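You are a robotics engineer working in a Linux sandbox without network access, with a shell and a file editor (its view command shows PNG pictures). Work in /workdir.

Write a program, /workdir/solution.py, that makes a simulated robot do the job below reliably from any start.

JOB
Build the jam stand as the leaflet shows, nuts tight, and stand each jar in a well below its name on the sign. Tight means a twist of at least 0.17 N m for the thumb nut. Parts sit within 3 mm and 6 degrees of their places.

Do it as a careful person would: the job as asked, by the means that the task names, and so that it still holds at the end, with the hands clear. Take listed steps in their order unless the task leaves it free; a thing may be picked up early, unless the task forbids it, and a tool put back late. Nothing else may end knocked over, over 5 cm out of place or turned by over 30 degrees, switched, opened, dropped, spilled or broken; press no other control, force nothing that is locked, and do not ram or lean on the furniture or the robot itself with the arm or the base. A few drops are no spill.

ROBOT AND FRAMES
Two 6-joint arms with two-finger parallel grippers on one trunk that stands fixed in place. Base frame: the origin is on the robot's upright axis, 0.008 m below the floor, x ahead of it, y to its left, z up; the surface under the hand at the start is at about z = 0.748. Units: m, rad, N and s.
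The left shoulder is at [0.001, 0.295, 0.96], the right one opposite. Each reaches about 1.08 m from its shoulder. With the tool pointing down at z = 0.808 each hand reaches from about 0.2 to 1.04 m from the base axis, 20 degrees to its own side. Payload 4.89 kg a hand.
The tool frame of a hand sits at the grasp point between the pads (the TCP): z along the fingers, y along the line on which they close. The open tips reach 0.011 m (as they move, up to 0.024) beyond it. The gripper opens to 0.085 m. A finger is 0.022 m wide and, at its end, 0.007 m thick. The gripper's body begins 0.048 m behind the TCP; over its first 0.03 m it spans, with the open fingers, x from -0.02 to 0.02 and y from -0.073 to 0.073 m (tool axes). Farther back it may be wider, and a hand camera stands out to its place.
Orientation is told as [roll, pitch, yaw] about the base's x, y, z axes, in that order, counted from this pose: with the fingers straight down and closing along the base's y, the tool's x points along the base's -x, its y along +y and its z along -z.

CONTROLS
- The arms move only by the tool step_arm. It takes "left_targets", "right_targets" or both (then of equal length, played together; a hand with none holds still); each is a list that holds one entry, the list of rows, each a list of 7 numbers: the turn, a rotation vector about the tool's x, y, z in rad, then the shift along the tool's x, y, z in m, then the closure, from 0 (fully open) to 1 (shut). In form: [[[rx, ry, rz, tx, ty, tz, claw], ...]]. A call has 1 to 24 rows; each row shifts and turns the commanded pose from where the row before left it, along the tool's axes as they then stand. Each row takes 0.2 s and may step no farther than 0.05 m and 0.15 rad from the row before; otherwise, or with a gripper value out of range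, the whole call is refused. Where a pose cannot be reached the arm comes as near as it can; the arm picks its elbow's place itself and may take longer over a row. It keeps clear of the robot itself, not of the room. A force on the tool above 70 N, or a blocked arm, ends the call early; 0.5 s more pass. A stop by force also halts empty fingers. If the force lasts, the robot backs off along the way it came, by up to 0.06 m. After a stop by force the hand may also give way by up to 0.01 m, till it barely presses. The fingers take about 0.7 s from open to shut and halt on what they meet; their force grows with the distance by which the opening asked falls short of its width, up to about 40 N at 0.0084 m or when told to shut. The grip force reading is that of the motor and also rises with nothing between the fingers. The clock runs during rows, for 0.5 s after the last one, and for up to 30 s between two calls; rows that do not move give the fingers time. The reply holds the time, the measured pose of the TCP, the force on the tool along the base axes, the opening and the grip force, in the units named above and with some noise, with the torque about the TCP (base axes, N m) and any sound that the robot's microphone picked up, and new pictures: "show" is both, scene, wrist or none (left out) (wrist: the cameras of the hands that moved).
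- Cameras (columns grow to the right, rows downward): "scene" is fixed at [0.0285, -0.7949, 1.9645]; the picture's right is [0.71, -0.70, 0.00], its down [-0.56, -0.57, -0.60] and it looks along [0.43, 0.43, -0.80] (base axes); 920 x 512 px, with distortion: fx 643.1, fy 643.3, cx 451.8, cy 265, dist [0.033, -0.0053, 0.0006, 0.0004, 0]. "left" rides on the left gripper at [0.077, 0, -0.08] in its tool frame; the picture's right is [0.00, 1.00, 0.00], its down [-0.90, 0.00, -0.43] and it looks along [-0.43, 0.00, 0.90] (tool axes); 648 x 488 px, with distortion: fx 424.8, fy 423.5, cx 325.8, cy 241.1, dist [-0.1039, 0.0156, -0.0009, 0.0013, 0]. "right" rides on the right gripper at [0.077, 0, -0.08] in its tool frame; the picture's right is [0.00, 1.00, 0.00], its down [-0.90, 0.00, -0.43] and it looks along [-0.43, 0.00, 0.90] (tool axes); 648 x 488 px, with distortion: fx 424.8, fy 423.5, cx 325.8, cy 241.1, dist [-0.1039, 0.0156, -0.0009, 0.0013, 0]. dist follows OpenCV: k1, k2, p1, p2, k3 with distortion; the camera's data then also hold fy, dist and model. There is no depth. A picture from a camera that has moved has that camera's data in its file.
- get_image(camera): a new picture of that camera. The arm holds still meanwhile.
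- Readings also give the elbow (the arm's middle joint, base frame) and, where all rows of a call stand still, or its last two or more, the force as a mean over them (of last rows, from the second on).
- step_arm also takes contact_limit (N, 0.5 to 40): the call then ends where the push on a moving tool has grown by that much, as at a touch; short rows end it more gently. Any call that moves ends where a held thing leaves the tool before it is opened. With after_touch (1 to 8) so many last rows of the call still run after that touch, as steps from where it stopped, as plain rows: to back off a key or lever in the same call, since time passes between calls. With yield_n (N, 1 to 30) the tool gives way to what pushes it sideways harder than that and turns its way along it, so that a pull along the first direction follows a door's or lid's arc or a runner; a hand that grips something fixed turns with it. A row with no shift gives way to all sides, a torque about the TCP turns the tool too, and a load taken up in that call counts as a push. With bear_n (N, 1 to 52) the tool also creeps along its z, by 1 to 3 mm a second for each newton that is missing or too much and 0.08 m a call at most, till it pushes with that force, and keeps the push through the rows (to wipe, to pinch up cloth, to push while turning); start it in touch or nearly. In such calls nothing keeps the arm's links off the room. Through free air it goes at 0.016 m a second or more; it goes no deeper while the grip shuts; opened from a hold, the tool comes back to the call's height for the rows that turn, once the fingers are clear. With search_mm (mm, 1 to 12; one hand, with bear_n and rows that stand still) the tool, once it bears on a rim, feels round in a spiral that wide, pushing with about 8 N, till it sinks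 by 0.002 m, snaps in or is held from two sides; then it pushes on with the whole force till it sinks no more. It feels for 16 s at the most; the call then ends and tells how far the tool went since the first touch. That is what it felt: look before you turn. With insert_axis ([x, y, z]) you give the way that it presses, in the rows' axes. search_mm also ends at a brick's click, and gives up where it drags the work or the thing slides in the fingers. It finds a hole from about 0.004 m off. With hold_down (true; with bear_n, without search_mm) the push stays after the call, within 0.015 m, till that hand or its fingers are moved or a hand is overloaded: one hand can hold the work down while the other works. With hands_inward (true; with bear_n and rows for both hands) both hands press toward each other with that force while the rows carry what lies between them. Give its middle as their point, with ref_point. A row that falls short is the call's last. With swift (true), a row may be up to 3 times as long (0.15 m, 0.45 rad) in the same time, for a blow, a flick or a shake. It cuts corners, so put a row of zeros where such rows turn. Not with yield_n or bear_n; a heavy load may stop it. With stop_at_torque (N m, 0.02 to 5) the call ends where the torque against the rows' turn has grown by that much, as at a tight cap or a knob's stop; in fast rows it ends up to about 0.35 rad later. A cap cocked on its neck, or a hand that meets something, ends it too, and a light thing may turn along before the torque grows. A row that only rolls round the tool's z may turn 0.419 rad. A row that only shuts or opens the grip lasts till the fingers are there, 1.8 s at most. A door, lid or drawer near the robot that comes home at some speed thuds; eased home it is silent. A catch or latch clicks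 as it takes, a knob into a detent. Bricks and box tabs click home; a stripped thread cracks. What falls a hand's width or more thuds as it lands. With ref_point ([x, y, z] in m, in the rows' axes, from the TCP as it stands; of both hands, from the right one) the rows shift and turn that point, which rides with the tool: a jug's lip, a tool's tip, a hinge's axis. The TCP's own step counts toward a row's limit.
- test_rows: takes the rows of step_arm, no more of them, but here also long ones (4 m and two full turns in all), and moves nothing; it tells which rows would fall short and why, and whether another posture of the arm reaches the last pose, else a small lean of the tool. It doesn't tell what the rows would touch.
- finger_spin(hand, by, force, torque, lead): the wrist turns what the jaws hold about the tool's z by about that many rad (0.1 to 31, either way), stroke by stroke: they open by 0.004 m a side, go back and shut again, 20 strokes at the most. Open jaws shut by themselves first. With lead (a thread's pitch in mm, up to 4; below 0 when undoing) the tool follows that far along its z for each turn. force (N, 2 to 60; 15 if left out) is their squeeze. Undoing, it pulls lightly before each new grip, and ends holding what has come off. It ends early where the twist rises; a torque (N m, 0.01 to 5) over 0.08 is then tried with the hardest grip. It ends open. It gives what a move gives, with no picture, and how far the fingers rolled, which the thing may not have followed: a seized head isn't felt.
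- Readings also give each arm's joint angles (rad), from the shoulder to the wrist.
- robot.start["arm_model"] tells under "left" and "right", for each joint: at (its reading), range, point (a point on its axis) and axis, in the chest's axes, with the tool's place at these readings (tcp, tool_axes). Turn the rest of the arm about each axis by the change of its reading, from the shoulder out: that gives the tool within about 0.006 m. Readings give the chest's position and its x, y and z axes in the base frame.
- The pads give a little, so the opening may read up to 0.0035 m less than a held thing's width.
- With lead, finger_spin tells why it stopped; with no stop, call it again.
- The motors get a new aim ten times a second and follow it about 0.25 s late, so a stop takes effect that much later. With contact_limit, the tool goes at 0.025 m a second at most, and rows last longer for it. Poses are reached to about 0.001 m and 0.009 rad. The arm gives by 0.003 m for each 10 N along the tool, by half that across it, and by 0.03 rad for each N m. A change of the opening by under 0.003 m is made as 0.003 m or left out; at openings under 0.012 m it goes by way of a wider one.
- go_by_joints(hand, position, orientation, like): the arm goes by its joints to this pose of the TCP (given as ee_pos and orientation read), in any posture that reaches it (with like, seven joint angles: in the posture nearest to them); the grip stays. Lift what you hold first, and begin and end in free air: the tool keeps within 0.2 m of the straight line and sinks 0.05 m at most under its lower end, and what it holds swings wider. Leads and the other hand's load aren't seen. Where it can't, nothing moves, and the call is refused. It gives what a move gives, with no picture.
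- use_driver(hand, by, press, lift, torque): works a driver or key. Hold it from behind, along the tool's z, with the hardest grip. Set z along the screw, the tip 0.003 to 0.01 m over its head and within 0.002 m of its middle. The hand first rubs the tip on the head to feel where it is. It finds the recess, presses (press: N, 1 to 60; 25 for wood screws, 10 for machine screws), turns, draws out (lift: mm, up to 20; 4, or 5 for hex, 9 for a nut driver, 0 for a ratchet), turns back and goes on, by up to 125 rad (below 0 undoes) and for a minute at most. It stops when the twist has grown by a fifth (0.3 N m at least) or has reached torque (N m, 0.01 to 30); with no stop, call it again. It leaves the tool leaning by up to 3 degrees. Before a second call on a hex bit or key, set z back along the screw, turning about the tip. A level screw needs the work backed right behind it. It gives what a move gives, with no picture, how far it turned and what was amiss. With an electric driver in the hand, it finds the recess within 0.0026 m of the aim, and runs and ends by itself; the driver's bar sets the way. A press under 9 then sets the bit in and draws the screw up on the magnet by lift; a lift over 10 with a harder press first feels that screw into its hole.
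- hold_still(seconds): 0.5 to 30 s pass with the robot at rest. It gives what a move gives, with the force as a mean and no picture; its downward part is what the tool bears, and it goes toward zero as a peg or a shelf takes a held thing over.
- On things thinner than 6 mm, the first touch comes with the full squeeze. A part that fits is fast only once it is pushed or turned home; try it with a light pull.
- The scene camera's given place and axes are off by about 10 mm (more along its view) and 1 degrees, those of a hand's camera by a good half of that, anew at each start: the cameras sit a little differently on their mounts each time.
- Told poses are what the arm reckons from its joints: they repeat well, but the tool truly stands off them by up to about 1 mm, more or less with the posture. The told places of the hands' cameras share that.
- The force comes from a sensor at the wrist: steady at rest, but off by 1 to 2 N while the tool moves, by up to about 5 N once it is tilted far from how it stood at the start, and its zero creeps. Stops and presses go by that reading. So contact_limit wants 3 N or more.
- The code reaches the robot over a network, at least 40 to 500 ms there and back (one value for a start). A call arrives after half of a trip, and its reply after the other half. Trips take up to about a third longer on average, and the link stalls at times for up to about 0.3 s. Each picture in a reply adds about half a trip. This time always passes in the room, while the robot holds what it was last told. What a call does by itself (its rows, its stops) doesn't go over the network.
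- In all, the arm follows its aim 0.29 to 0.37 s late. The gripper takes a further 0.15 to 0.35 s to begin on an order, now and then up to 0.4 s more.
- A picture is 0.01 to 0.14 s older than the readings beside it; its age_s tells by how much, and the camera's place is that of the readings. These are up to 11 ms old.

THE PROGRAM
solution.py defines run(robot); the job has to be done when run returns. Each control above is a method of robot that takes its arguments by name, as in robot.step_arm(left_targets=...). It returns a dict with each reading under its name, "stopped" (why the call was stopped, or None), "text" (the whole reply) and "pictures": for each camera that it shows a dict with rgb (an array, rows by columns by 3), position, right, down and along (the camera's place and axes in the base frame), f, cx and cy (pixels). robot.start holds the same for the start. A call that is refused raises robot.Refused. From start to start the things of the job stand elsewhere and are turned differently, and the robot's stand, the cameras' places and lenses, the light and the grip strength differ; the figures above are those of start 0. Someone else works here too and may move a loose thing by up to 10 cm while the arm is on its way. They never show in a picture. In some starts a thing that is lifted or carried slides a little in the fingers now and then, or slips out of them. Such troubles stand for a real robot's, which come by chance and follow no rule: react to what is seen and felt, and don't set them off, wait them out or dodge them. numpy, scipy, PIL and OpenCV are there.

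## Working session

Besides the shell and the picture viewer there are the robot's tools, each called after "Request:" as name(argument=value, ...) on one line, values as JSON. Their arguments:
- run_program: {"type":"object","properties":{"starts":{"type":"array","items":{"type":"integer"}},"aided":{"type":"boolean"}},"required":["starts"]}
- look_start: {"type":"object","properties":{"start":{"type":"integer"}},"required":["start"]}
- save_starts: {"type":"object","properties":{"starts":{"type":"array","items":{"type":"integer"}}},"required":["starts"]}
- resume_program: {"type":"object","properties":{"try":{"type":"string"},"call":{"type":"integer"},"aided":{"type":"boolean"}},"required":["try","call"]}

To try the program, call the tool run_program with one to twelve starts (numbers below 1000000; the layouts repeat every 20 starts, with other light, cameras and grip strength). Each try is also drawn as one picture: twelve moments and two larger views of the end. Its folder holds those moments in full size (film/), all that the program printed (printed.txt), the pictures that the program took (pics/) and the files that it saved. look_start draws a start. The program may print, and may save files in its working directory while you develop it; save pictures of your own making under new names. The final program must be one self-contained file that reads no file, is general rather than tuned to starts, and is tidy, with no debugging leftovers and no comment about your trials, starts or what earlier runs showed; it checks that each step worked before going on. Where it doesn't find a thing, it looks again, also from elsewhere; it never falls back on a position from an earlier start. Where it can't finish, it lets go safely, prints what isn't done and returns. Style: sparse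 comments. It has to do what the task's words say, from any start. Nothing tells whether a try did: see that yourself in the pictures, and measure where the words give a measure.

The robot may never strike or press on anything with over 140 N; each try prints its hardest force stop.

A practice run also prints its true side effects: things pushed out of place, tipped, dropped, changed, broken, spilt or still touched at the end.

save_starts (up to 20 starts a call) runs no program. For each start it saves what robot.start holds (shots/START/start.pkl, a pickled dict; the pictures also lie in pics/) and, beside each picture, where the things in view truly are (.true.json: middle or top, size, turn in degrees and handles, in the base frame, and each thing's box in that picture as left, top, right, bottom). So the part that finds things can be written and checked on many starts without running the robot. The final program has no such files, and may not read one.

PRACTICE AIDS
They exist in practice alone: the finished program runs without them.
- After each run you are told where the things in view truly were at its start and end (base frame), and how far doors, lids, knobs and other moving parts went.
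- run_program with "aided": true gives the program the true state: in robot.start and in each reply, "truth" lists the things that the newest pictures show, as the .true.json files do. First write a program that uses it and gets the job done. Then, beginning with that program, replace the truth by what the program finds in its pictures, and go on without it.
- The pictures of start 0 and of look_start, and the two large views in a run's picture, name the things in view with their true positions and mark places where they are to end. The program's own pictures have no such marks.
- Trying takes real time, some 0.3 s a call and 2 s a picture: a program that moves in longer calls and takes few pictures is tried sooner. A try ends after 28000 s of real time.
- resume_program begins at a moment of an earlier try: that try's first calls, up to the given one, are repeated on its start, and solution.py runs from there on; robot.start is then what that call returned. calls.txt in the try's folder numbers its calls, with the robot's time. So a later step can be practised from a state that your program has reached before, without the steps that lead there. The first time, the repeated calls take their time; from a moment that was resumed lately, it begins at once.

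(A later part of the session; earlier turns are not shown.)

```bash
cd /workdir && cat src/d_find.py src/dd_fallen.py
```

```text
# ---------------------------------------------------------------- finding parts

CELL = 0.003
WORKSPACE = np.array([(0.25, -0.9), (1.3, -0.9), (1.3, 0.95), (0.25, 0.95)])
LEVELS = dict(plinth=(10,), cheek=(45, 92, 128), rail=(23,), sign=(50, 78), shelf=(8,), nut=(10,))


def grid(area, z, cell=CELL):
    x, y = (np.arange(low, high, cell) for low, high in area.T)
    return np.stack(np.broadcast_arrays(x[:, None], y, z), -1)


def depth_in(region, points):
    """How far points lie inside a convex outline that runs anticlockwise."""
    inward = unit(np.roll(region, -1, 0) - region)[:, ::-1] * (-1, 1)
    return (points[..., :2] @ inward.T - (region * inward).sum(1)).min(-1)


def occupancy(views, images, points):
    """For each point the mean of the images, over the views that show it, and the number of those."""
    total, count = np.zeros((2,) + points.shape[:-1], np.float32)
    for view, image in zip(views, images):
        at = view.project(points)
        seen = sample(view.free, at, cv2.INTER_NEAREST)
        total += seen * sample(image, at)
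        count += seen
    return (total / 255 + 0.03) / (count + 0.1), count


def guesses(kind, views, region, floor):
    """The likeliest poses of a part that stands on a floor, from level cuts through its colour in the views."""
    shape, area = SHAPES[kind], np.array([region.min(0), region.max(0)])
    area = area + shape.radius * np.array([[-1], [1]])
    images = [view.tint(shape.colour) for view in views]
    levels = MM * np.array(LEVELS.get(kind, (43,)))
    cuts = [occupancy(views, images, grid(area, floor + z))[0] ** 2 for z in levels]
    half = CELL * np.ceil((shape.radius + 0.02) / CELL)
    patch = np.array([(-half, -half), (half + 1e-6, half + 1e-6)])
    steps = 1 if shape.round else 2 * int(np.pi * shape.radius / 0.006)
    yaws = np.linspace(-np.pi / 2, 1.5 * np.pi, steps, endpoint=False)
    if kind != "cheek":
        yaws = yaws[:(steps + 1) // 2]
    best, best_yaw = np.zeros((2,) + cuts[0].shape, np.float32)
    for yaw in yaws:
        score = 0
        for z, cut in zip(levels, cuts):
            distance = Part(kind, yawed(yaw)).distance(grid(patch, z))
            inside, ring = distance < 0, (distance > 0.006) & (distance < 0.016)
            score += cv2.filter2D(cut, -1, inside / inside.sum() - 0.7 * ring / ring.sum()) / len(cuts)
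        best_yaw[score > best] = yaw
        best = np.maximum(best, score)
    places = grid(area, floor)
    best[depth_in(region, places) < 0] = 0
    while best.max() > 0.08:
        index = np.unravel_index(best.argmax(), best.shape)
        T = pose(places[index]) @ yawed(best_yaw[index])
        yield Part(kind, T)
        best[(np.abs(apply(inverse(T), places)) < 0.008 + 0.2 * shape.high).all(-1)] = 0


def resting(parts, shift, rise, turn):
    """The freedom of parts that slide and turn on a level surface."""
    return Freedom(parts, (shift, shift, rise), (0, 0, turn), pose(parts[0].middle))


def colour_share(part, views, scene):
    """The share of the part's inside that shows its colour in the views, and how many whole views that rests on."""
    points, values = apply(part.T, part.shape.core), [np.zeros(1)]
    for view in views:
        at = view.project(points)
        seen = (sample(view.free, at, cv2.INTER_NEAREST) > 0) & ~hidden(points, part, view, scene)
        values.append(sample(view.tint(part.shape.colour), at)[seen] / 255)
    values = np.concatenate(values)
    return values.mean(), len(values) / len(points)


def is_gone(part, views, scene):
    share, seen = colour_share(part, views, scene)
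    return seen > 0.8 and share < 0.3 and agreement([part], views, scene) < 0.4


def evidence(part, views, scene):
    """How well the views bear out that the part is where it is thought to be, from 0 to 1."""
    return agreement([part], views, scene) * min(1, colour_share(part, views, scene)[0] / 0.7)


def coverage(part, views):
    points = apply(part.T, part.shape.core)
    return np.max([sample(view.free, view.project(points), cv2.INTER_NEAREST) for view in views], 0).mean()


def settle(part, views, scene, rise=2):
    """Lays a resting part, known to within a few mm, on its edges in the views, and returns the evidence for it."""
    start, results = part.T, []
    for by_colour in (False, True):
        part.T = start
        if by_colour:
            fit([part], views, [resting([part], 8, rise, 4)], scene, (8, 4, 2), by_colour)
        search([part], views, resting([part], 3, rise, 1.5), scene, 10)
        fit([part], views, [resting([part], 3, rise, 2)], scene)
        results.append((evidence(part, views, scene), part.T))
        if results[-1][0] > 0.8:
            break
    score, part.T = max(results, key=lambda result: result[0])
    return score


def overlap(a, b):
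    return max((p.distance(apply(q.T, q.shape.core)) < 0).mean() for p, q in ((a, b), (b, a)))


def find(kind, number, views, scene, region, floor):
    """Up to so many parts of a kind that are not yet in the scene."""
    found, fair = [], []

    def vacant(part):
        return len(found) < number and all(overlap(part, other) < 0.1 for other in scene + found)

    for part in itertools.islice(guesses(kind, views, region, floor), 30):
        if vacant(part):
            score = settle(part, views, scene + found) * min(1, coverage(part, views) / 0.7)
            note('  find', kind, part.middle, round(score, 2))
            if score > 0.5 and vacant(part):
                (found if score > 0.7 else fair).append(part)
    for part in sorted(fair, key=lambda part: -evidence(part, views, scene + found)):
        if vacant(part):
            found.append(part)
    return found


def table_outline(views, floor):
    places = grid(WORKSPACE[::2], floor, 0.01)
    bare = occupancy(views, [view.tint("table") for view in views], places)[0] > 0.7
    labels = ndimage.label(ndimage.binary_opening(bare, iterations=2))[0]
    sizes = np.bincount(labels.ravel())
    large = (labels > 0) & (sizes[labels] > 0.1 * sizes[1:].max())
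    points = places[large][:, :2].astype(np.float32)
    front_corners = sorted(cv2.boxPoints(cv2.minAreaRect(points)), key=lambda corner: corner[0])[:2]
    return cv2.convexHull(np.vstack([points, front_corners]))[:, 0].astype(float)


def calibrate(parts, views, rounds, error=3, by_colour=False, wobble=0):
    """Fits the parts' places together with the way the cameras sit on their mounts."""
    cameras = {view.camera: view for view in views}
    mounts = [Freedom([view for view in views if view.camera is camera], (5, 5, 10), 0.7) for camera in cameras]
    places = [resting([part], error, error, error / 2) for part in parts]
    wobbles = [Freedom([view], 0.4, 0.05) for view in views if wobble]
    fit(parts, views, mounts + places + wobbles, parts, rounds, by_colour)
    for camera, view in cameras.items():
        camera.correction = inverse(view.told) @ view.T


def clutter_points(views, scene, region, floor):
    """Points in whatever else stands on the table: columns that no view shows as plain and empty."""
    images = []
    for view in views:
        hsv = view.hsv()
        busy = cv2.morphologyEx(hsv[..., 2], cv2.MORPH_GRADIENT, np.ones((5, 5))) > 0.17
        marked = ((busy | (hsv[..., 1] > 0.28)) & (view.free > 0)).astype(np.uint8)
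        images.append(255 * cv2.morphologyEx(marked, cv2.MORPH_CLOSE, np.ones((45, 45))))
    area = np.array([region.min(0), region.max(0) + (0.1, 0)])
    places = np.array([grid(area, floor + z, 0.015) for z in np.arange(0, 0.27, 0.02)])
    share, count = occupancy(views, images, places)
    filled = (share > 0.88) & (count > 0)
    filled[0] &= np.min([part.distance(places[1]) for part in scene], 0) > 0.035
    filled[0] = ndimage.binary_opening(filled[0] & (depth_in(region, places[0]) > -0.2), np.ones((4, 4)))
    return np.vstack([places[np.logical_and.accumulate(filled)], np.zeros(3)])


def face_colours(part, views, scene, points, outward):
    """The median colour of each of some points on a face, over the views that look onto it; NaN if none does."""
    points, outward = apply(part.T, np.asarray(points) * MM), part.T[:3, :3] @ outward
    colours = [np.full(points.shape, np.nan)]
    for view in views:
        at = view.project(points)
        seen = (unit(view.eye - points) @ outward > 0.3) & (sample(view.free, at, cv2.INTER_NEAREST) > 0)
        seen &= ~hidden(points, part, view, scene)
        colours.append(np.where(seen[:, None], sample(view.smooth, at) / view.camera.white, np.nan))
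    return np.ma.median(np.ma.masked_invalid(colours), 0).filled(np.nan)


def shows_label(plinth, views, scene):
    """Whether the plinth's front carries the pale label; None if that side was not seen."""
    across = np.linspace(-140, 140, 57)
    points = [(-100, y, z) for z in (6, 10, 14) for y in across]
    blue = face_colours(plinth, views, scene, points, (-1, 0, 0))[:, 2].reshape(3, -1)
    middle, ends = (b[~np.isnan(b)] for b in (blue[:, abs(across) < 55], blue[:, abs(across) > 80]))
    if min(len(middle), len(ends)) < 10:
        return None
    note('  label', np.percentile(middle, 75) / np.percentile(ends, 75))
    return np.percentile(middle, 75) > 1.22 * np.percentile(ends, 75)


def read_sign(sign, views, scene):
    """The jams in the order of the wells, from the colours of their name plates; None if they don't show."""
    points = [(x + dx, 4, z) for x in WELLS for dx in np.linspace(-22, 22, 9) for z in np.linspace(50, 76, 8)]
    rgb = np.nan_to_num(face_colours(sign, views, scene, points, (0, 1, 0))).astype(np.float32)
    hue, saturation, _ = cv2.split(cv2.cvtColor(rgb.reshape(4, -1, 3), cv2.COLOR_RGB2HSV))
    votes = {jam: ((abs(wrap((hue - np.mean(COLOURS[jam][0])) * DEG)) < 17 * DEG) & (saturation > 0.25)).mean(1)
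             for jam in JAMS}
    order = max(itertools.permutations(JAMS), key=lambda jams: sum(votes[jam][i] for i, jam in enumerate(jams)))
    note('  sign', order, np.array([votes[j] for j in order]).round(2).tolist())
    return order if sum(votes[jam][i] > 0.12 for i, jam in enumerate(order)) >= 3 else None


# ---------------------------------------------------------------- finding a part that may lie any way up

VOXEL = 0.004


def outlines(part, to_pixels):
    """The convex pieces of a part, each as a polygon in some picture and as its corners."""
    for corners in part.shape.hulls:
        yield cv2.convexHull(to_pixels(apply(part.T, corners)).round().astype(np.int32)), corners


def render(view, scene):
    """For each pixel the distance to the known part that it shows, and that part's place in the scene, or -1."""
    depth, owner = np.full(view.free.shape, 9, np.float32), np.full(view.free.shape, -1)
    for index, part in enumerate(scene):
        camera = inverse(part.T) @ view.T
        for polygon, corners in outlines(part, view.project):
            rows, columns = np.nonzero(cv2.fillConvexPoly(0 * view.free, polygon, 1))
            rays = np.c_[(np.c_[columns, rows] - view.centre) / view.focal, np.ones(len(rows))]
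            ends = np.array([[corners.min(0)], [corners.max(0)]]) - camera[:3, 3]
            enter = (ends / (unit(rays) @ camera[:3, :3].T + 1e-12)).min(0).max(1, initial=0)
            nearer = enter < depth[rows, columns]
            depth[rows[nearer], columns[nearer]], owner[rows[nearer], columns[nearer]] = enter[nearer], index
    return depth, owner


class Palette:
    """How the parts' colours, and those of everything else, look in the room's light."""

    BINS = (64, 64, 16)

    def __init__(self, views, parts):
        pixels = {}
        for view in views:
            owner, bins = render(view, parts)[1], self.bins(view)
            for index, colour in enumerate(["other"] + [part.shape.colour for part in parts], -1):
                mask = cv2.erode(view.free & (owner == index), np.ones((5, 5)))
                pixels[colour] = pixels.get(colour, 0) + np.bincount(bins[mask > 0], minlength=np.prod(self.BINS))
        self.density = {colour: ndimage.gaussian_filter(counts.reshape(self.BINS) / (counts.sum() + 1), 0.8).ravel()
                        for colour, counts in pixels.items()}

    def bins(self, view):
        red, green, blue = cv2.split(np.log((view.smooth + 8) / (view.camera.white + 8)))
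        cells = (24 + 24 * (red - green), 28 + 20 * (green - blue), 12 + 5 * np.maximum(red, blue))
        return np.ravel_multi_index(np.array(cells, int), self.BINS, mode="clip")

    def chance(self, view, colour):
        """For each pixel, how likely it is to show the colour."""
        bins, own = self.bins(view), self.density.get(colour, 0 * self.density["other"])
        total = sum(self.density.values(), 3 * self.density["other"])
        return (own[bins] + 1e-4 * view.tint(colour) / 255) / (total[bins] + 1e-4)


class Volume:
    """The space over the table near a point; positive where the views show an unknown thing of a part's colour."""

    def __init__(self, kind, views, room, near, reach):
        area = np.clip(near[:2] + reach * np.array([[-1], [1]]), room.table.min(0) - 0.1, room.table.max(0) + 0.1)
        self.kind, self.shape, self.origin = kind, SHAPES[kind], np.r_[area[0], room.floor]
        ground = grid(area, room.floor, VOXEL)
        layers = [ground + z * UP for z in np.arange(0, 0.22, VOXEL)]
        self.prior = np.exp(-2 * (norm((ground - near)[..., :2]) / reach) ** 2) * (depth_in(room.table, ground) > 0)
        self.prior *= room.clutter.query(ground + 0.06 * UP)[0] > 0.015
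        alike = np.array([part.shape.colour == self.shape.colour for part in room.scene] + [False], np.uint8)
        votes = np.full(self.prior.shape + (len(layers),), -1.0)
        for view in views:
            depth, owner = render(view, room.scene)
            vote = np.interp(room.palette.chance(view, self.shape.colour), (0.05, 0.5), (-2, 1))
            vote = np.minimum(vote, 1 - 0.75 * cv2.dilate(alike[owner], np.ones((7, 7)))) * view.free
            for level, places in enumerate(layers):
                at = view.project(places)
                seen = norm(places - view.eye) < sample(depth, at, cv2.INTER_NEAREST)
                votes[..., level] += seen * sample(vote, at)
        taken = np.stack([gaps_to(room.parts, places, 0, far=0.001) < -0.002 for places in layers], -1)
        self.values = np.where(taken, -0.5, np.clip(votes / 5, -0.5, 0.6))
        self.values[depth_in(room.table, ground) < -0.005] = -0.2

    def at(self, points):
        cells = np.moveaxis((points - self.origin) / VOXEL, -1, 0)
        return ndimage.map_coordinates(self.values, cells, order=1, cval=-0.4)

    def peaks(self):
        """The places where the part is likeliest to be, best first."""
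        size = self.shape.radius / VOXEL
        values = ndimage.gaussian_filter(self.values, (1.2, 1.2, 0.8))
        tops, best = values.argmax(-1), values.max(-1)
        mass = ndimage.gaussian_filter(np.maximum(best, 0) ** 3, 0.4 * size) * np.maximum(best - 0.02, 0) * self.prior
        while mass.max() > 0:
            index = np.unravel_index(mass.argmax(), mass.shape)
            yield self.origin + VOXEL * np.r_[index, tops[index]]
            cv2.circle(mass, (int(index[1]), int(index[0])), int(max(size, 10)), 0, -1)

    def guesses(self, peak):
        """Poses, any way up and all different, that lay the part on the volume round a peak; best first."""
        shape, rng, n = self.shape, np.random.default_rng(0), 20000
        body = shape.coloured[:80] - shape.middle

        def rate(turns, middles):
            R = turns.as_matrix()
            level = abs(R[:, 2]).max(1) ** 30
            return self.at(body @ R.swapaxes(1, 2) + middles[:, None]).mean(1) + 0.02 * level

        askew = Rotation.from_rotvec(rng.normal(0, 0.4, (n, 3)) * rng.integers(2, size=(n, 1)))
        turns = Rotation.from_rotvec(rng.uniform(-np.pi, np.pi, (n, 1)) * UP) * askew
        turns *= Rotation.create_group("O")[rng.integers(24, size=n)]
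        middles = peak + rng.normal(0, 0.008, (n, 3)) - turns.apply(rng.choice(body, n))
        scores = rate(turns, middles)
        kept = np.argsort(-scores)[:500]
        turns, middles, scores = turns[kept], middles[kept], scores[kept]
        for step in np.geomspace(0.008, 0.001, 70):
            moves = rng.normal(0, step, (500, 6)) * rng.integers(2, size=(500, 6))
            new_turns, new_middles = turns * Rotation.from_rotvec(moves[:, 3:] / levers(shape)), middles + moves[:, :3]
            new_scores = rate(new_turns, new_middles)
            better = new_scores > scores
            turns = Rotation.from_quat(np.where(better[:, None], new_turns.as_quat(), turns.as_quat()))
            middles[better], scores[better] = new_middles[better], new_scores[better]
        R = turns.as_matrix()
        while scores.max() > -1:
            i = scores.argmax()
            yield Part(self.kind, pose(middles[i], R[i]) @ pose(-shape.middle), strayed=True)
            along, _, up = (R * R[i]).sum(1).T
            along = 1 if shape.round else along if self.kind == "cheek" else abs(along)
            scores[(up > 0.93) & (along > 0.98) & (norm(middles - middles[i]) < 0.012)] = -1


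def levers(shape):
    """How far the shape reaches from each of its axes."""
    return norm((shape.high - shape.middle) * (1 - np.eye(3)))


def tumbling(part, shift):
    """The freedom of a part whose every point may be off by so many mm."""
    return Freedom([part], shift, shift * MM / levers(part.shape) / DEG, part.T @ pose(part.shape.middle))


def level_out(part, views, room):
    """Makes a part that is all but level exactly so, and one that is all but on the table rest on it."""
    up = part.T[2, :3]
    axis = up * (abs(up) == abs(up).max())
    if part.shape.round and not axis[2]:
        axis = up * (1, 1, 0)
    turn = swing(unit(axis), up)
    if norm(turn * levers(part.shape)) < 0.002:
        part.T = part.T @ pose(part.shape.middle, turn) @ pose(-part.shape.middle)
        height = min(apply(part.T, corners)[:, 2].min() for corners in part.shape.hulls) - room.floor
        rise = 0.3 if height < 0.003 else 2
        part.T = shifted(part.T, -height * UP * (height < 0.003))
        search([part], views, resting([part], 1.5, rise / 2, 0.3), room.scene, 5)
        fit([part], views, [resting([part], 2, rise, 1)], room.scene)


def support(part, views, room):
    """Lays a part that may be any way up on the views, and weighs the edges that speak for and against it."""
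    for shift in (4, 2):
        search([part], views, tumbling(part, shift), room.scene, 3 * shift)
        fit([part], views, [tumbling(part, 4)], room.scene)
    points = apply(part.T, part.shape.rims[:, :3])
    gap = min(gaps_to(room.scene, points, 0).min(), points[:, 2].min() - room.floor)
    if gap > 0.012 or points[:, 2].min() < room.floor - 0.006 or any(overlap(part, other) > 0.25 for other in room.parts):
        return 0
    return (edge_hits([part], views, room.scene)[0] - 0.5).sum() * min(1, colour_share(part, views, room.scene)[0] / 0.6)


def lookalikes(part):
    """The part turned over and slid along, as its pictures may easily be misread."""
    middle, turns = part.shape.middle, [rolled(i * np.pi / 2) for i in range(4)] + [pitched(np.pi)]
    return [Part(part.kind, part.T @ pose(middle + (shift, 0, 0)) @ turn @ pose(-middle), strayed=True)
            for turn in turns for shift in part.shape.radius * np.array([-0.06, 0, 0.06])]


def find_fallen(kind, views, room, near):
    """The part of a kind, not yet in the room's scene, that lies near a point; or None."""
    volume, scene = Volume(kind, views, room, near, 2 * SHAPES[kind].radius + 0.03), room.scene
    weigh = partial(support, views=views, room=room)
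    best = max(itertools.islice(volume.guesses(next(volume.peaks(), near)), 30), key=weigh)
    best = max(lookalikes(best), key=weigh)
    weight = weigh(best)
    level_out(best, views, room)
    if weight <= 0 or evidence(best, views, scene) < 0.55:
        return None
    if kind == "sign":
        if sum(view.eye - best.middle for view in views) @ best.T[:3, 1] < 0:
            best.T = best.T @ HALF_TURN
        if not read_sign(best, views, scene):
            best.T = best.T @ HALF_TURN
    return best
```

```bash
cd /workdir && cat src/e_arm.py src/f_room.py
```

```text
# ---------------------------------------------------------------- moving an arm

class Trouble(Exception):
    """A step did not go as planned; it may be tried again."""


class Lost(Trouble):
    """A part is no longer where it was known to be."""

    def __init__(self, part, message):
        super().__init__(f"the {part.kind} {message}")
        self.part = part


class Stuck(Exception):
    """The job cannot go on."""


class Arm:
    def __init__(self, robot, hand):
        self.robot, self.hand, self.side, self.reply = robot, hand, SIDE[hand], robot.start
        self.camera = Camera(inverse(self.T) @ told_pose(robot.start["pictures"][hand]))
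        self.home = pose((0.45, self.side * 0.6, 1.1)) @ TOOL_DOWN
        self.aim, self.claw = self.T, 0.0
        self.load = self.grip = None

    def read(self, name):
        return np.array(self.reply[f"{self.hand}_{name}"], float)

    @property
    def T(self):
        return pose(self.read("ee_pos"), Rotation.from_euler("xyz", self.read("orientation")).as_matrix()) @ TOOL_DOWN

    @property
    def opening(self):
        return float(self.read("opening"))

    @property
    def wrench(self):
        return np.r_[self.read("contact_force"), self.read("moment")]

    def accept(self, reply, aim=None):
        """Takes in a reply's readings, and notices when the load has gone."""
        self.reply = reply
        self.aim = self.T if aim is None or reply["stopped"] else aim
        if self.load:
            self.load.T = self.T @ inverse(self.grip)
            if self.opening < span(self.load, self.grip) - 0.0048:
                part, self.load = self.load, None
                raise Lost(part, "slipped out of the fingers")
        return reply["stopped"]

    def play(self, poses, rest=1, **options):
        """Runs one row for each pose; returns why the arm was stopped, if it was."""
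        poses = [self.aim, *poses]
        poses += poses[-1:] * rest
        for first in range(0, len(poses) - 1, 24):
            batch = poses[first:first + 25]
            steps = [inverse(A) @ B for A, B in zip(batch, batch[1:])]
            rows = [np.r_[turn_of(step), step[:3, 3], self.claw].round(7).tolist() for step in steps]
            if self.accept(self.robot.step_arm(**{f"{self.hand}_targets": [rows]}, **options), batch[-1]):
                break
        return self.reply["stopped"]

    def fly(self, poses, **options):
        """Plays poses that end in free air, where the commanded pose cannot lie far from the measured one."""
        stopped = self.play(poses, **options)
        lag = inverse(self.T) @ self.aim
        self.aim = self.T @ pose(np.clip(lag[:3, 3], -0.0008, 0.0008), np.clip(turn_of(lag), -0.007, 0.007))
        return stopped

    def line(self, A, B, step=0.04):
        """Poses from A to B, one a row, that set off and arrive gently."""
        rough = between(self.hand, A, B, (0, 0.1))
        turn = 10 * norm(turn_of(inverse(rough[0]) @ rough[1]))
        count = int(np.ceil(max(norm(B[:3, 3] - A[:3, 3]) / step, turn / 0.125, 0.1)))
        shares = np.cumsum(np.r_[0.4, np.ones(count - 1), 0.45, 0.15]) / count if count > 1 else (1,)
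        return [within_reach(self.hand, T) for T in between(self.hand, A, B, shares)]

    def slide(self, T, step=0.02, **options):
        return self.fly(self.line(self.aim, T, step), **options)

    def feel(self, T, limit=4, step=0.004):
        """Goes slowly in a straight line and stops at a touch."""
        return self.slide(T, step, contact_limit=limit)

    def nudge(self, *shifts):
        """Makes small shifts with a pause after each, and returns the force and moment at rest."""
        self.play([shifted(self.aim, shift) for shift in np.cumsum(shifts, 0).repeat(2, 0)], rest=3)
        return self.wrench

    def align(self, T, tolerance):
        """Goes to a pose with an exact heading: the wrist stops a little differently after each swing."""
        self.slide(T)
        for attempt in range(10):
            miss = turn_of(T @ inverse(self.T))[2]
            if abs(miss) < tolerance + 0.0002 * attempt:
                break
            swings = (0.4 * miss + (-1) ** attempt * (0.015 + 0.0023 * attempt), 0.4 * miss)
            self.play([pose(self.aim[:3, 3], (yawed(angle) @ self.aim)[:3, :3]) for angle in swings])

    def set_fingers(self, opening):
        self.claw = float(np.clip(1 - opening / OPEN, 0, 1))
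        self.play([], rest=2)

    def spin(self, by, torque):
        """Turns a nut, stroke by stroke; returns why that ended early, if it did."""
        reply = self.robot.finger_spin(hand=self.hand, by=by, force=15, torque=torque, lead=PITCH if by > 0 else -PITCH)
        stopped = self.accept(reply)
        self.claw = float(np.clip(1 - self.opening / OPEN, 0, 1))
        return stopped or ""

    def look(self):
        picture = self.robot.get_image(camera=self.hand)["pictures"][self.hand]
        return View(picture, self.camera, self.opening)

    def spheres(self):
        return Posture(self.hand, self.T).spheres(self.opening)

    def swept(self, poses, slack):
        """The spheres of arm and load at each pose; the load's grow by a share of their distance from the fingers."""
        centres, radii = Posture(self.hand, poses).spheres(self.opening)
        if self.load:
            points = apply(inverse(self.grip), self.load.shape.rims[::2, :3])
            centres = np.concatenate([centres, [apply(T, points) for T in poses]], 1)
            radii = np.r_[radii, slack * (0.04 + norm(points))]
        return centres, radii


# ---------------------------------------------------------------- the room: what is where, and ways through it

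KIT = dict(plinth=1, shelf=2, strawberry=2, gooseberry=2, blackberry=2, cheek=2, sign=1, rail=1, apricot=2, nut=4)
RACKED = ("cheek", "sign", "rail")
SQUARE = np.array([(-1, -1), (1, -1), (1, 1), (-1, 1)])
SIZES = np.array([0.005, 0.013, 0.023, 0.05])       # classes of the spheres' radii


class Room:
    def __init__(self, robot):
        self.arms = [Arm(robot, hand) for hand in HANDS]
        self.floor, self.table = 0.745, WORKSPACE
        self.stand, self.loose, self.racks = {}, [], []
        self.clutter, self.palette, self.sweeps = KDTree(np.zeros((1, 3))), None, 0

    @property
    def parts(self):
        return [*self.stand.values(), *self.loose]

    @property
    def scene(self):
        return self.parts + self.racks

    @property
    def plinth(self):
        return self.stand["plinth"]

    @property
    def frame(self):
        return [part for part in self.stand.values() if not part.shape.round]

    def nearer_arm(self, point):
        """The arm on the point's side; the other one is taken out of its way."""
        arm = self.arms[int(point[1] < 0)]
        self.park(self.other(arm))
        return arm

    def other(self, arm):
        return self.arms[arm is self.arms[0]]

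    def gaps(self, centres, radii, without=None):
        """For each pose the least gap from its spheres to the parts or the table, and to anything else."""
        known = gaps_to([part for part in self.scene if part is not without], centres, radii)
        height = centres[..., 2] - radii - self.floor
        known = np.minimum(known, height + 0.005 * ((radii < 0.005) & (height > 0)))
        unknown = self.clutter.query(centres, distance_upper_bound=0.12)[0] - radii - 0.01
        return known.min(-1), np.minimum(unknown.min(-1), 0.06)

    def gap_to_other(self, arm, centres, radii):
        others, sizes = self.other(arm).spheres()
        large = sizes > 0.006
        return np.min([(norm(centres - c) - radii - r).min(-1) for c, r in zip(others[large], sizes[large])], 0)

    def clearance(self, arm, poses, slack):
        """The least gap that the arm and its load keep on a way, and by how much they close in on the clutter."""
        centres, radii = arm.swept(poses, slack)
        known, unknown = self.gaps(centres, radii, arm.load)
        crowding = min(unknown[0], unknown[-1], 0.024) - unknown.min()
        return min(known.min(), self.gap_to_other(arm, centres, radii).min()), crowding

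    def route(self, arm, goal):
        """The poses of the lowest clear way to a goal: up, across and down. None if there is no way."""
        start, best, best_gap = arm.aim, None, -np.inf
        for height in np.arange(min(start[2, 3], goal[2, 3]), max(self.floor + 0.5, start[2, 3] + 0.01), 0.025):
            A, B = (shifted(T, max(0, height - T[2, 3]) * UP) for T in (start, goal))
            across = [within_reach(arm.hand, A), *arm.line(A, B)]
            known, crowding = self.clearance(arm, across, 0.15)
            gap = min(known, 0.028 - crowding / 3)
            if known > 0.005 and gap > best_gap + 0.001:
                best, best_gap = arm.line(start, A) + across[1:] + arm.line(B, goal), gap
            if best_gap > 0.025:
                break
        return best

    def relief(self, without):
        """For each size of sphere a map of the height that it has to keep above."""
        heights = np.full(grid(WORKSPACE[::2], 0, VOXEL).shape[:2], self.floor + 0.009, np.float32)
        for part in self.scene:
            for polygon, corners in outlines(part, lambda points: (points[:, 1::-1] - WORKSPACE[0, ::-1]) / VOXEL):
                if part is not without:
                    top = apply(part.T, corners)[:, 2].max()
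                    heights = np.maximum(heights, cv2.fillConvexPoly(0 * heights, polygon, top + 0.02))
        widths = 2 * np.ceil((SIZES + 0.01) / VOXEL).astype(int) + 1
        return np.array([cv2.dilate(heights, cv2.getStructuringElement(cv2.MORPH_ELLIPSE, (w, w))) for w in widths])

    def low_route(self, arm, goal):
        """The poses of a slow way that keeps a load low over the table, round things rather than over them,
        and off the table's edge. None if there is no such way."""
        start, relief, rng = arm.aim, self.relief(arm.load), np.random.default_rng(0)
        shares = np.r_[0, np.linspace(0, 1, 1 + len(arm.line(start, goal, 0.014))), 1]
        straight = np.array(between(arm.hand, start, goal, shares))
        places, (centres, radii) = straight[:, :3, 3], arm.swept(straight, 0.06)
        waves = np.sin(np.pi * np.outer(shares, (1, 2, 3))) / (1, 2, 3) * (0.05 + norm(places[-1] - places[0]))
        hang = places[:, None, 2] - centres[..., 2] + radii
        tracks = []
        for size in np.linspace(0, 0.35, 500):
            detour = waves @ rng.normal(0, size, (3, 2))
            cells = np.rint((centres[..., :2] + detour[:, None] - WORKSPACE[0]) / VOXEL).astype(int)
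            x, y = np.moveaxis(np.clip(cells, 0, np.subtract(relief.shape[1:], 1)), -1, 0)
            z = np.maximum((relief[np.digitize(radii, SIZES[:-1]), x, y] + hang).max(1), places[:, 2] * (shares % 1 == 0))
            z = ndimage.grey_closing(ndimage.maximum_filter1d(z, 3), 5)
            track = np.vstack([places[0], np.c_[places[:, :2] + detour, z][1:-1], places[-1]])
            risk = 0.02 + track[:, 2] - hang.max(1) - self.floor + 2 * np.maximum(0.08 - depth_in(self.table, track), 0)
            tracks.append((norm(np.diff(track, axis=0)) @ (risk[1:] + risk[:-1]), track))
        for _, track in sorted(tracks, key=lambda entry: entry[0])[:120:4]:
            corners = [within_reach(arm.hand, pose(place, T[:3, :3])) for place, T in zip(track, straight)]
            known, crowding = self.clearance(arm, corners[1:-1], 0.06)
            if known > 0.008 and crowding < 0.008:
                return [T for A, B in zip(corners, corners[1:]) for T in between(
                    arm.hand, A, B, np.linspace(0, 1, 2 + int(norm(B[:3, 3] - A[:3, 3]) / 0.021))[1:])]
        return None

    def travel(self, arm, goal):
        if norm(arm.T - goal).max() < 0.02 and norm(arm.T[:3, 3] - goal[:3, 3]) < 0.005:
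            return
        poses = (arm.load and self.low_route(arm, goal)) or self.route(arm, goal)
        if poses is None:
            raise Trouble(f"there is no clear way for the {arm.hand} arm")
        if arm.fly(poses) or norm(arm.T[:3, 3] - poses[-1][:3, 3]) > 0.015:
            note(arm.reply["text"][-500:])
            raise Trouble(f"the {arm.hand} arm was stopped on its way")

    def park(self, arm):
        self.travel(arm, arm.home)

    def look(self, arm):
        view = arm.look()
        view.mask_spheres(*self.other(arm).spheres())
        return view

    def observe(self, arm, target, heading, slant, distance, unlike=()):
        """A picture of a target from a clear place near the one wished for, or None."""
        options = np.array(list(itertools.product(heading + DEG * np.arange(-90, 91, 15),
                                                  np.clip(slant + DEG * np.array([-12, 0, 12, 24]), 0, 68 * DEG),
                                                  distance * np.array([1, 1.2, 1.45]))))
        poses = np.array([viewpoint(target, d, h, s) for h, s, d in options])
        posture = Posture(arm.hand, poses)
        spheres = posture.spheres(OPEN)
        known, unknown = self.gaps(*spheres)
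        cost = (((options - (heading, slant, distance)) / (25 * DEG, 15 * DEG, 0.08)) ** 2).sum(1)
        cost += 300 * np.maximum(0.04 - unknown, 0)
        sight = unit((poses @ CAMERA_MOUNT)[:, :3, 3] - target)
        for view in unlike:
            cost += 40 * np.maximum(sight @ unit(view.eye - target) - 0.8, 0)
        ray = target + sight[:, None] * np.linspace(0.1, distance, 6)[:, None]
        cost += 10 * (self.gap_to_other(arm, ray, 0.02) < 0)
        cost[~posture.possible | (posture.stretch > 0.806) | (known < 0.04) | (self.gap_to_other(arm, *spheres) < 0.06)] = np.inf
        for index in np.argsort(cost)[:4]:
            if np.isfinite(cost[index]) and self.route(arm, poses[index]):
                self.travel(arm, poses[index])
                if arm.claw:
                    arm.set_fingers(OPEN)
                return self.look(arm)
        return None

    def look_round(self, arm, wishes):
        views = []
        for wish in wishes:
            views += filter(None, [self.observe(arm, *wish, unlike=views)])
        return views

    def sweep(self, slant=0.0):
        """Pictures that cover the whole table."""
        views = []
        for arm in self.arms:
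            self.park(self.other(arm))
            arm.set_fingers(OPEN)
            s = arm.side
            for x, y, heading, lean in ((0.66, 0.05, 0, 14), (0.87, 0.05, -20, 28), (0.87, 0.28, 0, 28),
                                        (0.87, 0.5, 20, 28), (0.66, 0.3, 0, 14), (0.66, 0.52, 0, 14)):
                goal = viewpoint((x, s * y, self.floor), 0.52, s * heading * DEG, lean * DEG + slant)
                self.travel(arm, within_reach(arm.hand, goal))
                views.append(arm.look())
        return views

    def survey(self):
        """Finds the plinth, calibrates the cameras on it, then finds the other parts."""
        views = self.sweep()
        for arm in self.arms:
            arm.camera.balance([view for view in views if view.camera is arm.camera])
        self.table = table_outline(views, self.floor)
        plinth = next(guesses("plinth", views, self.table, self.floor), None)
        if plinth is None:
            raise Trouble("the plinth is not to be seen")
        self.clutter = KDTree(clutter_points(views, [plinth], self.table, self.floor))
        for arm in self.arms[::-1]:
            s, facing = arm.side, yaw_of(plinth.T)
            target = apply(plinth.T, (-0.02, s * 0.1, 0.01))
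            for heading, slant in ((-115, 25), (-60, 42), (0, 42), (50, 22)):
                views += self.look_round(arm, [(target, facing + s * heading * DEG, slant * DEG, 0.36)])
            self.park(arm)
        parts = [plinth]
        calibrate(parts, views, (16, 8, 4, 2), 15, by_colour=True)
        for _ in range(2):
            for arm in self.arms:
                own = [view for view in views if view.camera is arm.camera]
                search(parts, own, Freedom(own, 4, (0.4, 0.4, 0.3)), parts, 18)
            calibrate(parts, views, (2, 1))
        for view in views:
            view.free = view.mask_fingers()
        if evidence(plinth, views, parts) < 0.5:
            raise Trouble("the plinth could not be measured")
        for kind, number in list(KIT.items())[1:]:
            parts += find(kind, number, views, parts, self.table, plinth.T[2, 3] + 0.003 * (kind in RACKED))
        calibrate(parts, views, (2, 1, 0.5))
        calibrate(parts, views, (0.7, 0.3), wobble=1)
        self.stand, self.loose, self.floor = dict(plinth=plinth), parts[1:], plinth.T[2, 3]
        self.clutter = KDTree(clutter_points(views, parts, self.table, self.floor))
        self.palette = Palette(views, parts)
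        note("survey", [(p.kind, p.T[:3, 3].round(4).tolist(), round(evidence(p, views, parts), 2)) for p in parts])

    def look_over(self, point, distance):
        """Pictures of a place from above and from three sides."""
        arm = self.nearer_arm(point)
        return self.look_round(arm, [(point, -arm.side * heading * DEG, slant * DEG, distance)
                                     for heading, slant in ((20, 8), (100, 38), (10, 42), (-70, 35))])

    def recover(self, kind, views, near, reach):
        """Takes a close look wherever the views hint at a missing part, till it is found."""
        for peak in itertools.islice(Volume(kind, views, self, near, reach).peaks(), 3):
            close = self.look_over(peak, 0.19 + 1.5 * SHAPES[kind].radius)
            part = find_fallen(kind, close or views, self, peak)
            note(dump("close", Part(kind, pose(peak)), close, self, part))
            if part:
                self.loose.append(part)
                return

    def find_missing(self, kind):
        """Searches the whole table again, from other angles, if a part of the kind is not accounted for."""
        missing = KIT[kind] - sum(part.kind == kind for part in self.parts)
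        if missing:
            self.sweeps += 1
            views = self.sweep((0, -12, 12)[self.sweeps % 3] * DEG)
            for _ in range(missing):
                self.recover(kind, views, self.plinth.middle, 1.0)

    def move_stand(self, T):
        change = T @ inverse(self.plinth.T)
        for part in self.stand.values():
            part.T = change @ part.T

    def follow_stand(self, views):
        """Lays the stand, as far as it is built, on the views; finds it anew if it has been moved."""
        stand, base, results = list(self.stand.values()), self.plinth.T, []
        elsewhere = itertools.islice(guesses("plinth", views, base[:2, 3] + 0.13 * SQUARE, self.floor), 3)
        for guess in itertools.chain([self.plinth], elsewhere):
            if results:
                self.move_stand(guess.T if guess.T[:3, 0] @ base[:3, 0] > 0 else guess.T @ HALF_TURN)
                fit(self.frame, views, [resting(stand, 12, 0, 5)], self.scene, (12, 6, 3), by_colour=True)
            search(self.frame, views, resting(stand, 2, 0, 0.7), self.scene, 10)
            fit(self.frame, views, [resting(stand, 1, 0, 0.3)], self.scene)
            results.append((agreement(self.frame, views, self.scene) - 0.1 * bool(results), self.plinth.T))
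            note("  stand", (self.plinth.T - base)[:2, 3] / MM, results[-1][0])
            if results[-1][0] > 0.72:
                break
        score, T = max(results, key=lambda result: result[0])
        self.move_stand(T if score > 0.55 else base)
        if score <= 0.55:
            raise Trouble("the stand is not where it was")

    def seated(self, part, place, views):
        """Whether the views show the part in its place on the stand."""
        part.T = place
        stand, scene = [*self.stand.values(), part], [*self.scene, part]
        freedoms = [resting([part], 0.4, 0.2, 0.15), resting(stand, 1, 0, 0.3)]
        fit(self.frame + [part], views, freedoms + [Freedom([view], 0.5, 0.05) for view in views], scene, (2, 1, 0.4))
        note("  placed", (inverse(place) @ part.T)[:3, 3] / MM, "ev %.2f %.2f" % (agreement([part], views, scene), evidence(part, views, scene)))
        note(show("placed", views, self.frame + [part], scene))
        return agreement([part], views, scene) > 0.55
```

```bash
cd /workdir && cat src/g_plan.py
```

```text
# ---------------------------------------------------------------- choosing a hand and a grasp

HOLDS = dict(  # where the pads' lowest corner goes on a part, x and z in mm, and the price of that hold
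    cheek=((18, 64, 0), (18, 72, 2), (0, 64, 3), (40, 72, 5)),
    rail=((0, 14, 0), (0, 17, 1), (40, 15, 2), (-40, 15, 2), (0, 21.5, 45)),
    sign=((0, 49, 0), (0, 61, 3), (25, 55, 5), (-25, 55, 5)),
    shelf=((0, 2, 0), (20, 2, 4), (-20, 2, 4), (40, 2, 12), (-40, 2, 12)),
    nut=((0, 3, 0), (5, 1.5, 15), (-5, 1.5, 15)),
    **dict.fromkeys(JAMS, ((0, 14, 0), (0, 23, 2), (0, 32, 6))))
EDGE_HOLDS = dict(  # where the fingers can span a part that lies on its side: x, lower and upper z, in mm
    cheek=[(x, 0, STEPS[0]) for x in (-33, -78)],
    rail=[(x, 0, 26) for x in (-80, -45, 0, 45, 80)],
    sign=[(x, HALVING[1], 85) for x in (-SPAN, SPAN)],
    shelf=[(x, 0, 14) for x in (-54, 54)],
    nut=[(x, 0, NUT[1]) for x in (-4, 0, 4)],
    **dict.fromkeys(JAMS, [(x, 0, JAR[1]) for x in (-8, 0, 8)]))
ENTRY = dict(cheek=0.012, rail=0.027, sign=0.027, shelf=0.022, nut=0.008, **dict.fromkeys(JAMS, 0.008))
BACK = pose((0, 0, -0.11))


class Plan:
    """An arm, its tool's pose on a part, where the part goes, and how it is turned when picked and when put.
    With a sequel, the place is in the air and the other arm carries on from there."""

    def __init__(self, cost=np.inf, arm=None, part=None, grip=None, place=None, pick=None, put=None, sequel=None):
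        self.cost, self.arm, self.part, self.grip = cost, arm, part, grip
        self.place, self.pick, self.put, self.sequel = place, pick, put, sequel

    def __lt__(self, other):
        return self.cost < other.cost


def pinches(width, holds, tilts, flips):
    """Tool poses that come down z and close across y, each with its price."""
    pads = pose((0, 0, 0.011 - tip_reach(width)))
    for (x, z, price), tilt, flip in itertools.product(holds, np.multiply(tilts, DEG), flips):
        middle = np.array([x, 0, z + 11 * (np.cos(tilt) + abs(np.sin(tilt)))]) * MM
        yield pose(middle) @ pitched(tilt) @ yawed(flip) @ TOOL_DOWN @ pads, price + (tilt / (18 * DEG)) ** 2


def top_grasps(part, tilts=range(-48, 49, 8)):
    body = hand_spheres(part.shape.width)
    body = body[body[:, 3] > 0.012]
    flips = (0, np.pi) if part.kind in ("cheek", "sign") else (0,)
    return [(grip, price) for grip, price in pinches(part.shape.width, HOLDS[part.kind], tilts, flips)
            if (part.shape.distance(apply(grip, body[:, :3])) > body[:, 3] + 0.005).all()]


def bottom_grasps(part):
    over = pose(2 * part.shape.middle) @ rolled(np.pi)
    return [(over @ grip, price) for grip, price in top_grasps(part) if part.kind != "cheek"]


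def edge_grasps(part):
    grasps, depth = [], part.shape.high[1] / MM - min(part.shape.width / MM - 1.7, 25)
    for (x, low, high), side in itertools.product(EDGE_HOLDS[part.kind], (-1, 1)):
        face = pose((0, 0, (low + high) / 2 * MM)) @ rolled(side * np.pi / 2)
        tilts = [45 * np.sign(x)] if part.kind == "sign" else range(-45, 46, 15)
        grasps += [(face @ grip, price)
                   for grip, price in pinches((high - low) * MM, [(x, depth, 6 + abs(x) / 30)], tilts, (0, np.pi))]
    return grasps


def lying_grasps(part):
    """The grasps in which a round part can be laid on its side."""
    ends = [(yawed(np.pi / 2) @ grip, price) for grip, price in edge_grasps(part)]
    return bottom_grasps(part) + ends + top_grasps(part, range(-120, -59, 15))


def way_out(poses):
    """The steepest direction along the pads, in which they come to a part."""
    across = poses[..., :3, 1]
    return unit(UP - across[..., 2:] * across)


def span(part, grip):
    """How wide the part is between the pads."""
    if abs(grip[2, 1]) < 0.7:
        return part.shape.width
    _, low, high = EDGE_HOLDS[part.kind][0]
    return (high - low) * MM


def hands_gap(part, first, second):
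    """The least gap between two hands that hold a part, with their fingers a little open."""
    a, b = (hand_spheres(min(span(part, grip) + 0.02, OPEN)) for grip in (first, second))
    apart = norm(apply(first, a[:, :3])[:, None] - apply(second, b[:, :3]))
    return (apart - a[:, 3:] - b[:, 3]).min()


def symmetries(part):
    count = 24 if part.shape.round else 1 if part.kind in ("cheek", "sign") else 2
    return [yawed(2 * np.pi * i / count) for i in range(count)]


def on_its_side(shape):
    return pose(shape.high[1] * UP) @ pitched(np.pi / 2) @ pose(-shape.middle)


def pick_variants(part):
    """The ways a part may stand when the fingers have closed on it, with prices. The rail stands so close
    to the sign that the hand has to lean it away, as far as its rack allows."""
    leans = (0, 10, -10) if part.kind == "rail" else (0,)
    return [(pose(0.005 * UP, (lean * DEG, 0, 0)) @ pose(-0.005 * UP) @ S, abs(lean))
            for S in symmetries(part) for lean in leans]


class Planner:
    def __init__(self, room):
        self.room = room

    def prices(self, arm, part, poses, width, roll_weight=1):
        """How awkward each tool pose on a part is; infinite where it is out of reach or collides."""
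        poses = np.array(poses)
        able = Posture(arm.hand, pose((ENTRY[part.kind] + 0.006) * UP) @ poses).possible & (poses[:, 2, 2] < -0.35)
        prices = np.full(len(poses), np.inf)
        if able.any():
            posture = Posture(arm.hand, poses[able])
            centres, radii = posture.spheres(width + 0.007)
            if part.strayed:
                centres = np.hstack([centres + back * way_out(poses[able])[:, None] for back in (0, 0.02, 0.04, 0.06)])
                radii = np.tile(radii, 4)
            known, unknown = self.room.gaps(centres, radii, without=part)
            strain = Posture(arm.hand, pose(0.08 * UP) @ poses[able]).stretch - 0.8
            prices[able] = (np.where(known > 0.0005, (np.maximum(0.009 - known, 0) / 0.002) ** 2, np.inf)
                            + (np.maximum(0.03 - unknown, 0) / 0.012) ** 2 + (np.maximum(strain, 0) / 0.012) ** 2
                            + roll_weight * (posture.roll / (100 * DEG)) ** 2)
        return prices

    def direct(self, part, place, grasps, rest=np.eye(4), roll_weight=1):
        """The best way to bring a part to a place in one of the grasps."""
        picks, pick_prices = zip(*pick_variants(part))
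        goal, puts, plan = place(), [S @ rest for S in symmetries(part)], Plan()
        for (grip, price), arm in itertools.product(sorted(grasps, key=lambda grasp: grasp[1]), self.room.arms):
            if price < plan.cost:
                take = self.prices(arm, part, [part.T @ S @ grip for S in picks], span(part, grip)) + pick_prices
                if price + take.min() < plan.cost:
                    give = self.prices(arm, part, [goal @ S @ grip for S in puts], span(part, grip), roll_weight)
                    plan = min(plan, Plan(price + take.min() + give.min(), arm, part, grip, place,
                                          picks[take.argmin()], puts[give.argmin()]))
        return plan

    def meeting(self, part, giver, first, second):
        """The best pose, and its price, for a part that both hands hold from above, the giver with the first grip."""
        room, (across, down) = self.room, unit(np.array([first[:3, 2] - second[:3, 2], first[:3, 2] + second[:3, 2]]))
        frame = pose((first + second)[:3, 3] / 2, np.array([np.cross(down, across), across, -down]).T)
        places = np.array(list(itertools.product(np.arange(0.5, 0.95, 0.08), np.arange(-0.3, 0.31, 0.1),
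                                                 room.floor + np.array([0.08, 0.13, 0.19, 0.26, 0.33]))))
        poses = np.array([pose(place) @ yawed(yaw * DEG) for place in places[depth_in(room.table, places) > 0.1]
                          for yaw in 90 * (1 + giver.side) + np.arange(-60, 61, 20)]) @ inverse(frame)
        cost = 60 * (poses @ frame)[:, 2, 3] - 60 * room.floor
        points = part.shape.rims[::6, :3] @ poses[:, :3, :3].swapaxes(1, 2) + poses[:, None, :3, 3]
        cost[np.minimum(*room.gaps(points, np.array(0.03), part)) < 0] = np.inf
        for arm, grip in ((giver, first), (room.other(giver), second), (room.other(giver), second @ BACK)):
            cost[~Posture(arm.hand, poses @ grip).possible] = np.inf
            cost[cost < np.inf] += 3 * self.prices(arm, part, poses[cost < np.inf] @ grip, span(part, grip))
        return poses[cost.argmin()], cost.min()

    def handover(self, part, place):
        """The best way for one hand to lift a fallen part, and for the other to take it on to a place."""
        pairs, puts, grasps = [], symmetries(part), top_grasps(part)
        firsts = edge_grasps(part) + [(S @ grip, price) for grip, price in grasps + bottom_grasps(part) for S in puts]
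        for giver, taker in itertools.permutations(self.room.arms):
            takes = [(price + self.prices(giver, part, [part.T @ grip], span(part, grip))[0], grip)
                     for grip, price in firsts]
            takes = sorted((take for take in takes if take[0] < np.inf), key=lambda take: take[0])[:12]
            for grip, price in grasps if takes else ():
                give = price + self.prices(taker, part, [place() @ S @ grip for S in puts], part.shape.width)
                for (cost, first), pick in itertools.product(takes if give.min() < np.inf else (), puts):
                    apart = first[:3, 2] @ (pick @ grip)[:3, 2]
                    if -0.45 < apart < 0.45 and hands_gap(part, first, pick @ grip) > 0.012:
                        sequel = Plan(0, taker, part, grip, place, pick, puts[give.argmin()])
                        pairs.append(Plan(cost + give.min(), giver, part, first, None, np.eye(4), None, sequel))
        pairs = sorted(pairs)[:60:4]
        for plan in pairs:
            T, price = self.meeting(part, plan.arm, plan.grip, plan.sequel.pick @ plan.sequel.grip)
            plan.place, plan.cost = T.copy, plan.cost + price + 20
        return min(pairs, default=Plan())

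    def toward(self, part, place, halt=None):
        """The best plan that takes a part to its place or, failing that, to where it can be grasped anew."""
        def onward():
            if part.kind == "nut":
                return self.direct(part, place, top_grasps(part, [0])[:1], roll_weight=6)
            return self.direct(part, place, top_grasps(part))

        plans = [onward()]
        if plans[0].cost > 40:
            halt = halt or self.free_spot(part).copy
            first = self.direct(part, halt, top_grasps(part))
            if first.cost > 40 and part.shape.round:
                first = min(first, self.direct(part, halt, lying_grasps(part), on_its_side(part.shape)))
            elif first.cost > 40:
                plans.append(self.handover(part, place))
                first = min(first, self.handover(part, halt))
            origin, part.T = part.T, halt()
            first.cost += 25 + onward().cost
            plans, part.T = plans + [first], origin
        return min(plans)

    def make_room(self, part, place):
        """A plan that moves a neighbour aside which keeps the hands from a part."""
        plans = [Plan()]
        for other in sorted(self.room.loose, key=lambda other: part.distance(apply(other.T, other.shape.core)).min())[1:4]:
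            spot = self.free_spot(other)
            plan = self.direct(other, spot.copy, top_grasps(other))
            origin, other.T = other.T, spot
            plan.cost += self.toward(part, place).cost
            plans, other.T = plans + [plan], origin
        return min(plans)

    def free_spot(self, part):
        """An open place on the table that both arms reach."""
        places = grid(WORKSPACE[::2], self.room.floor, 0.02).reshape(-1, 3)
        places = places[depth_in(self.room.table, places) > 0.05]
        far = np.max([norm(places[:, :2] - (0.06, 0.42 * side)) for side in (-1, 1)], 0)
        best_score, best = -np.inf, None
        outline = part.shape.rims[::8, :3]
        for yaw in (0,) if part.shape.round else np.arange(0, np.pi, 15 * DEG):
            points = places[far < 0.95, None] + apply(yawed(yaw), outline)
            gap = gaps_to([other for other in self.room.scene if other is not part], points, 0, 0.08).min(1)
            gap = np.minimum(gap, np.minimum(self.room.clutter.query(points)[0], depth_in(self.room.table, points)).min(1))
            score = gap - 0.3 * np.maximum(far[far < 0.95] - 0.87, 0) - 0.02 * far[far < 0.95]
            if score.max() > best_score:
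                best_score, best = score.max(), pose(places[far < 0.95][score.argmax()]) @ yawed(yaw)
        return best
```

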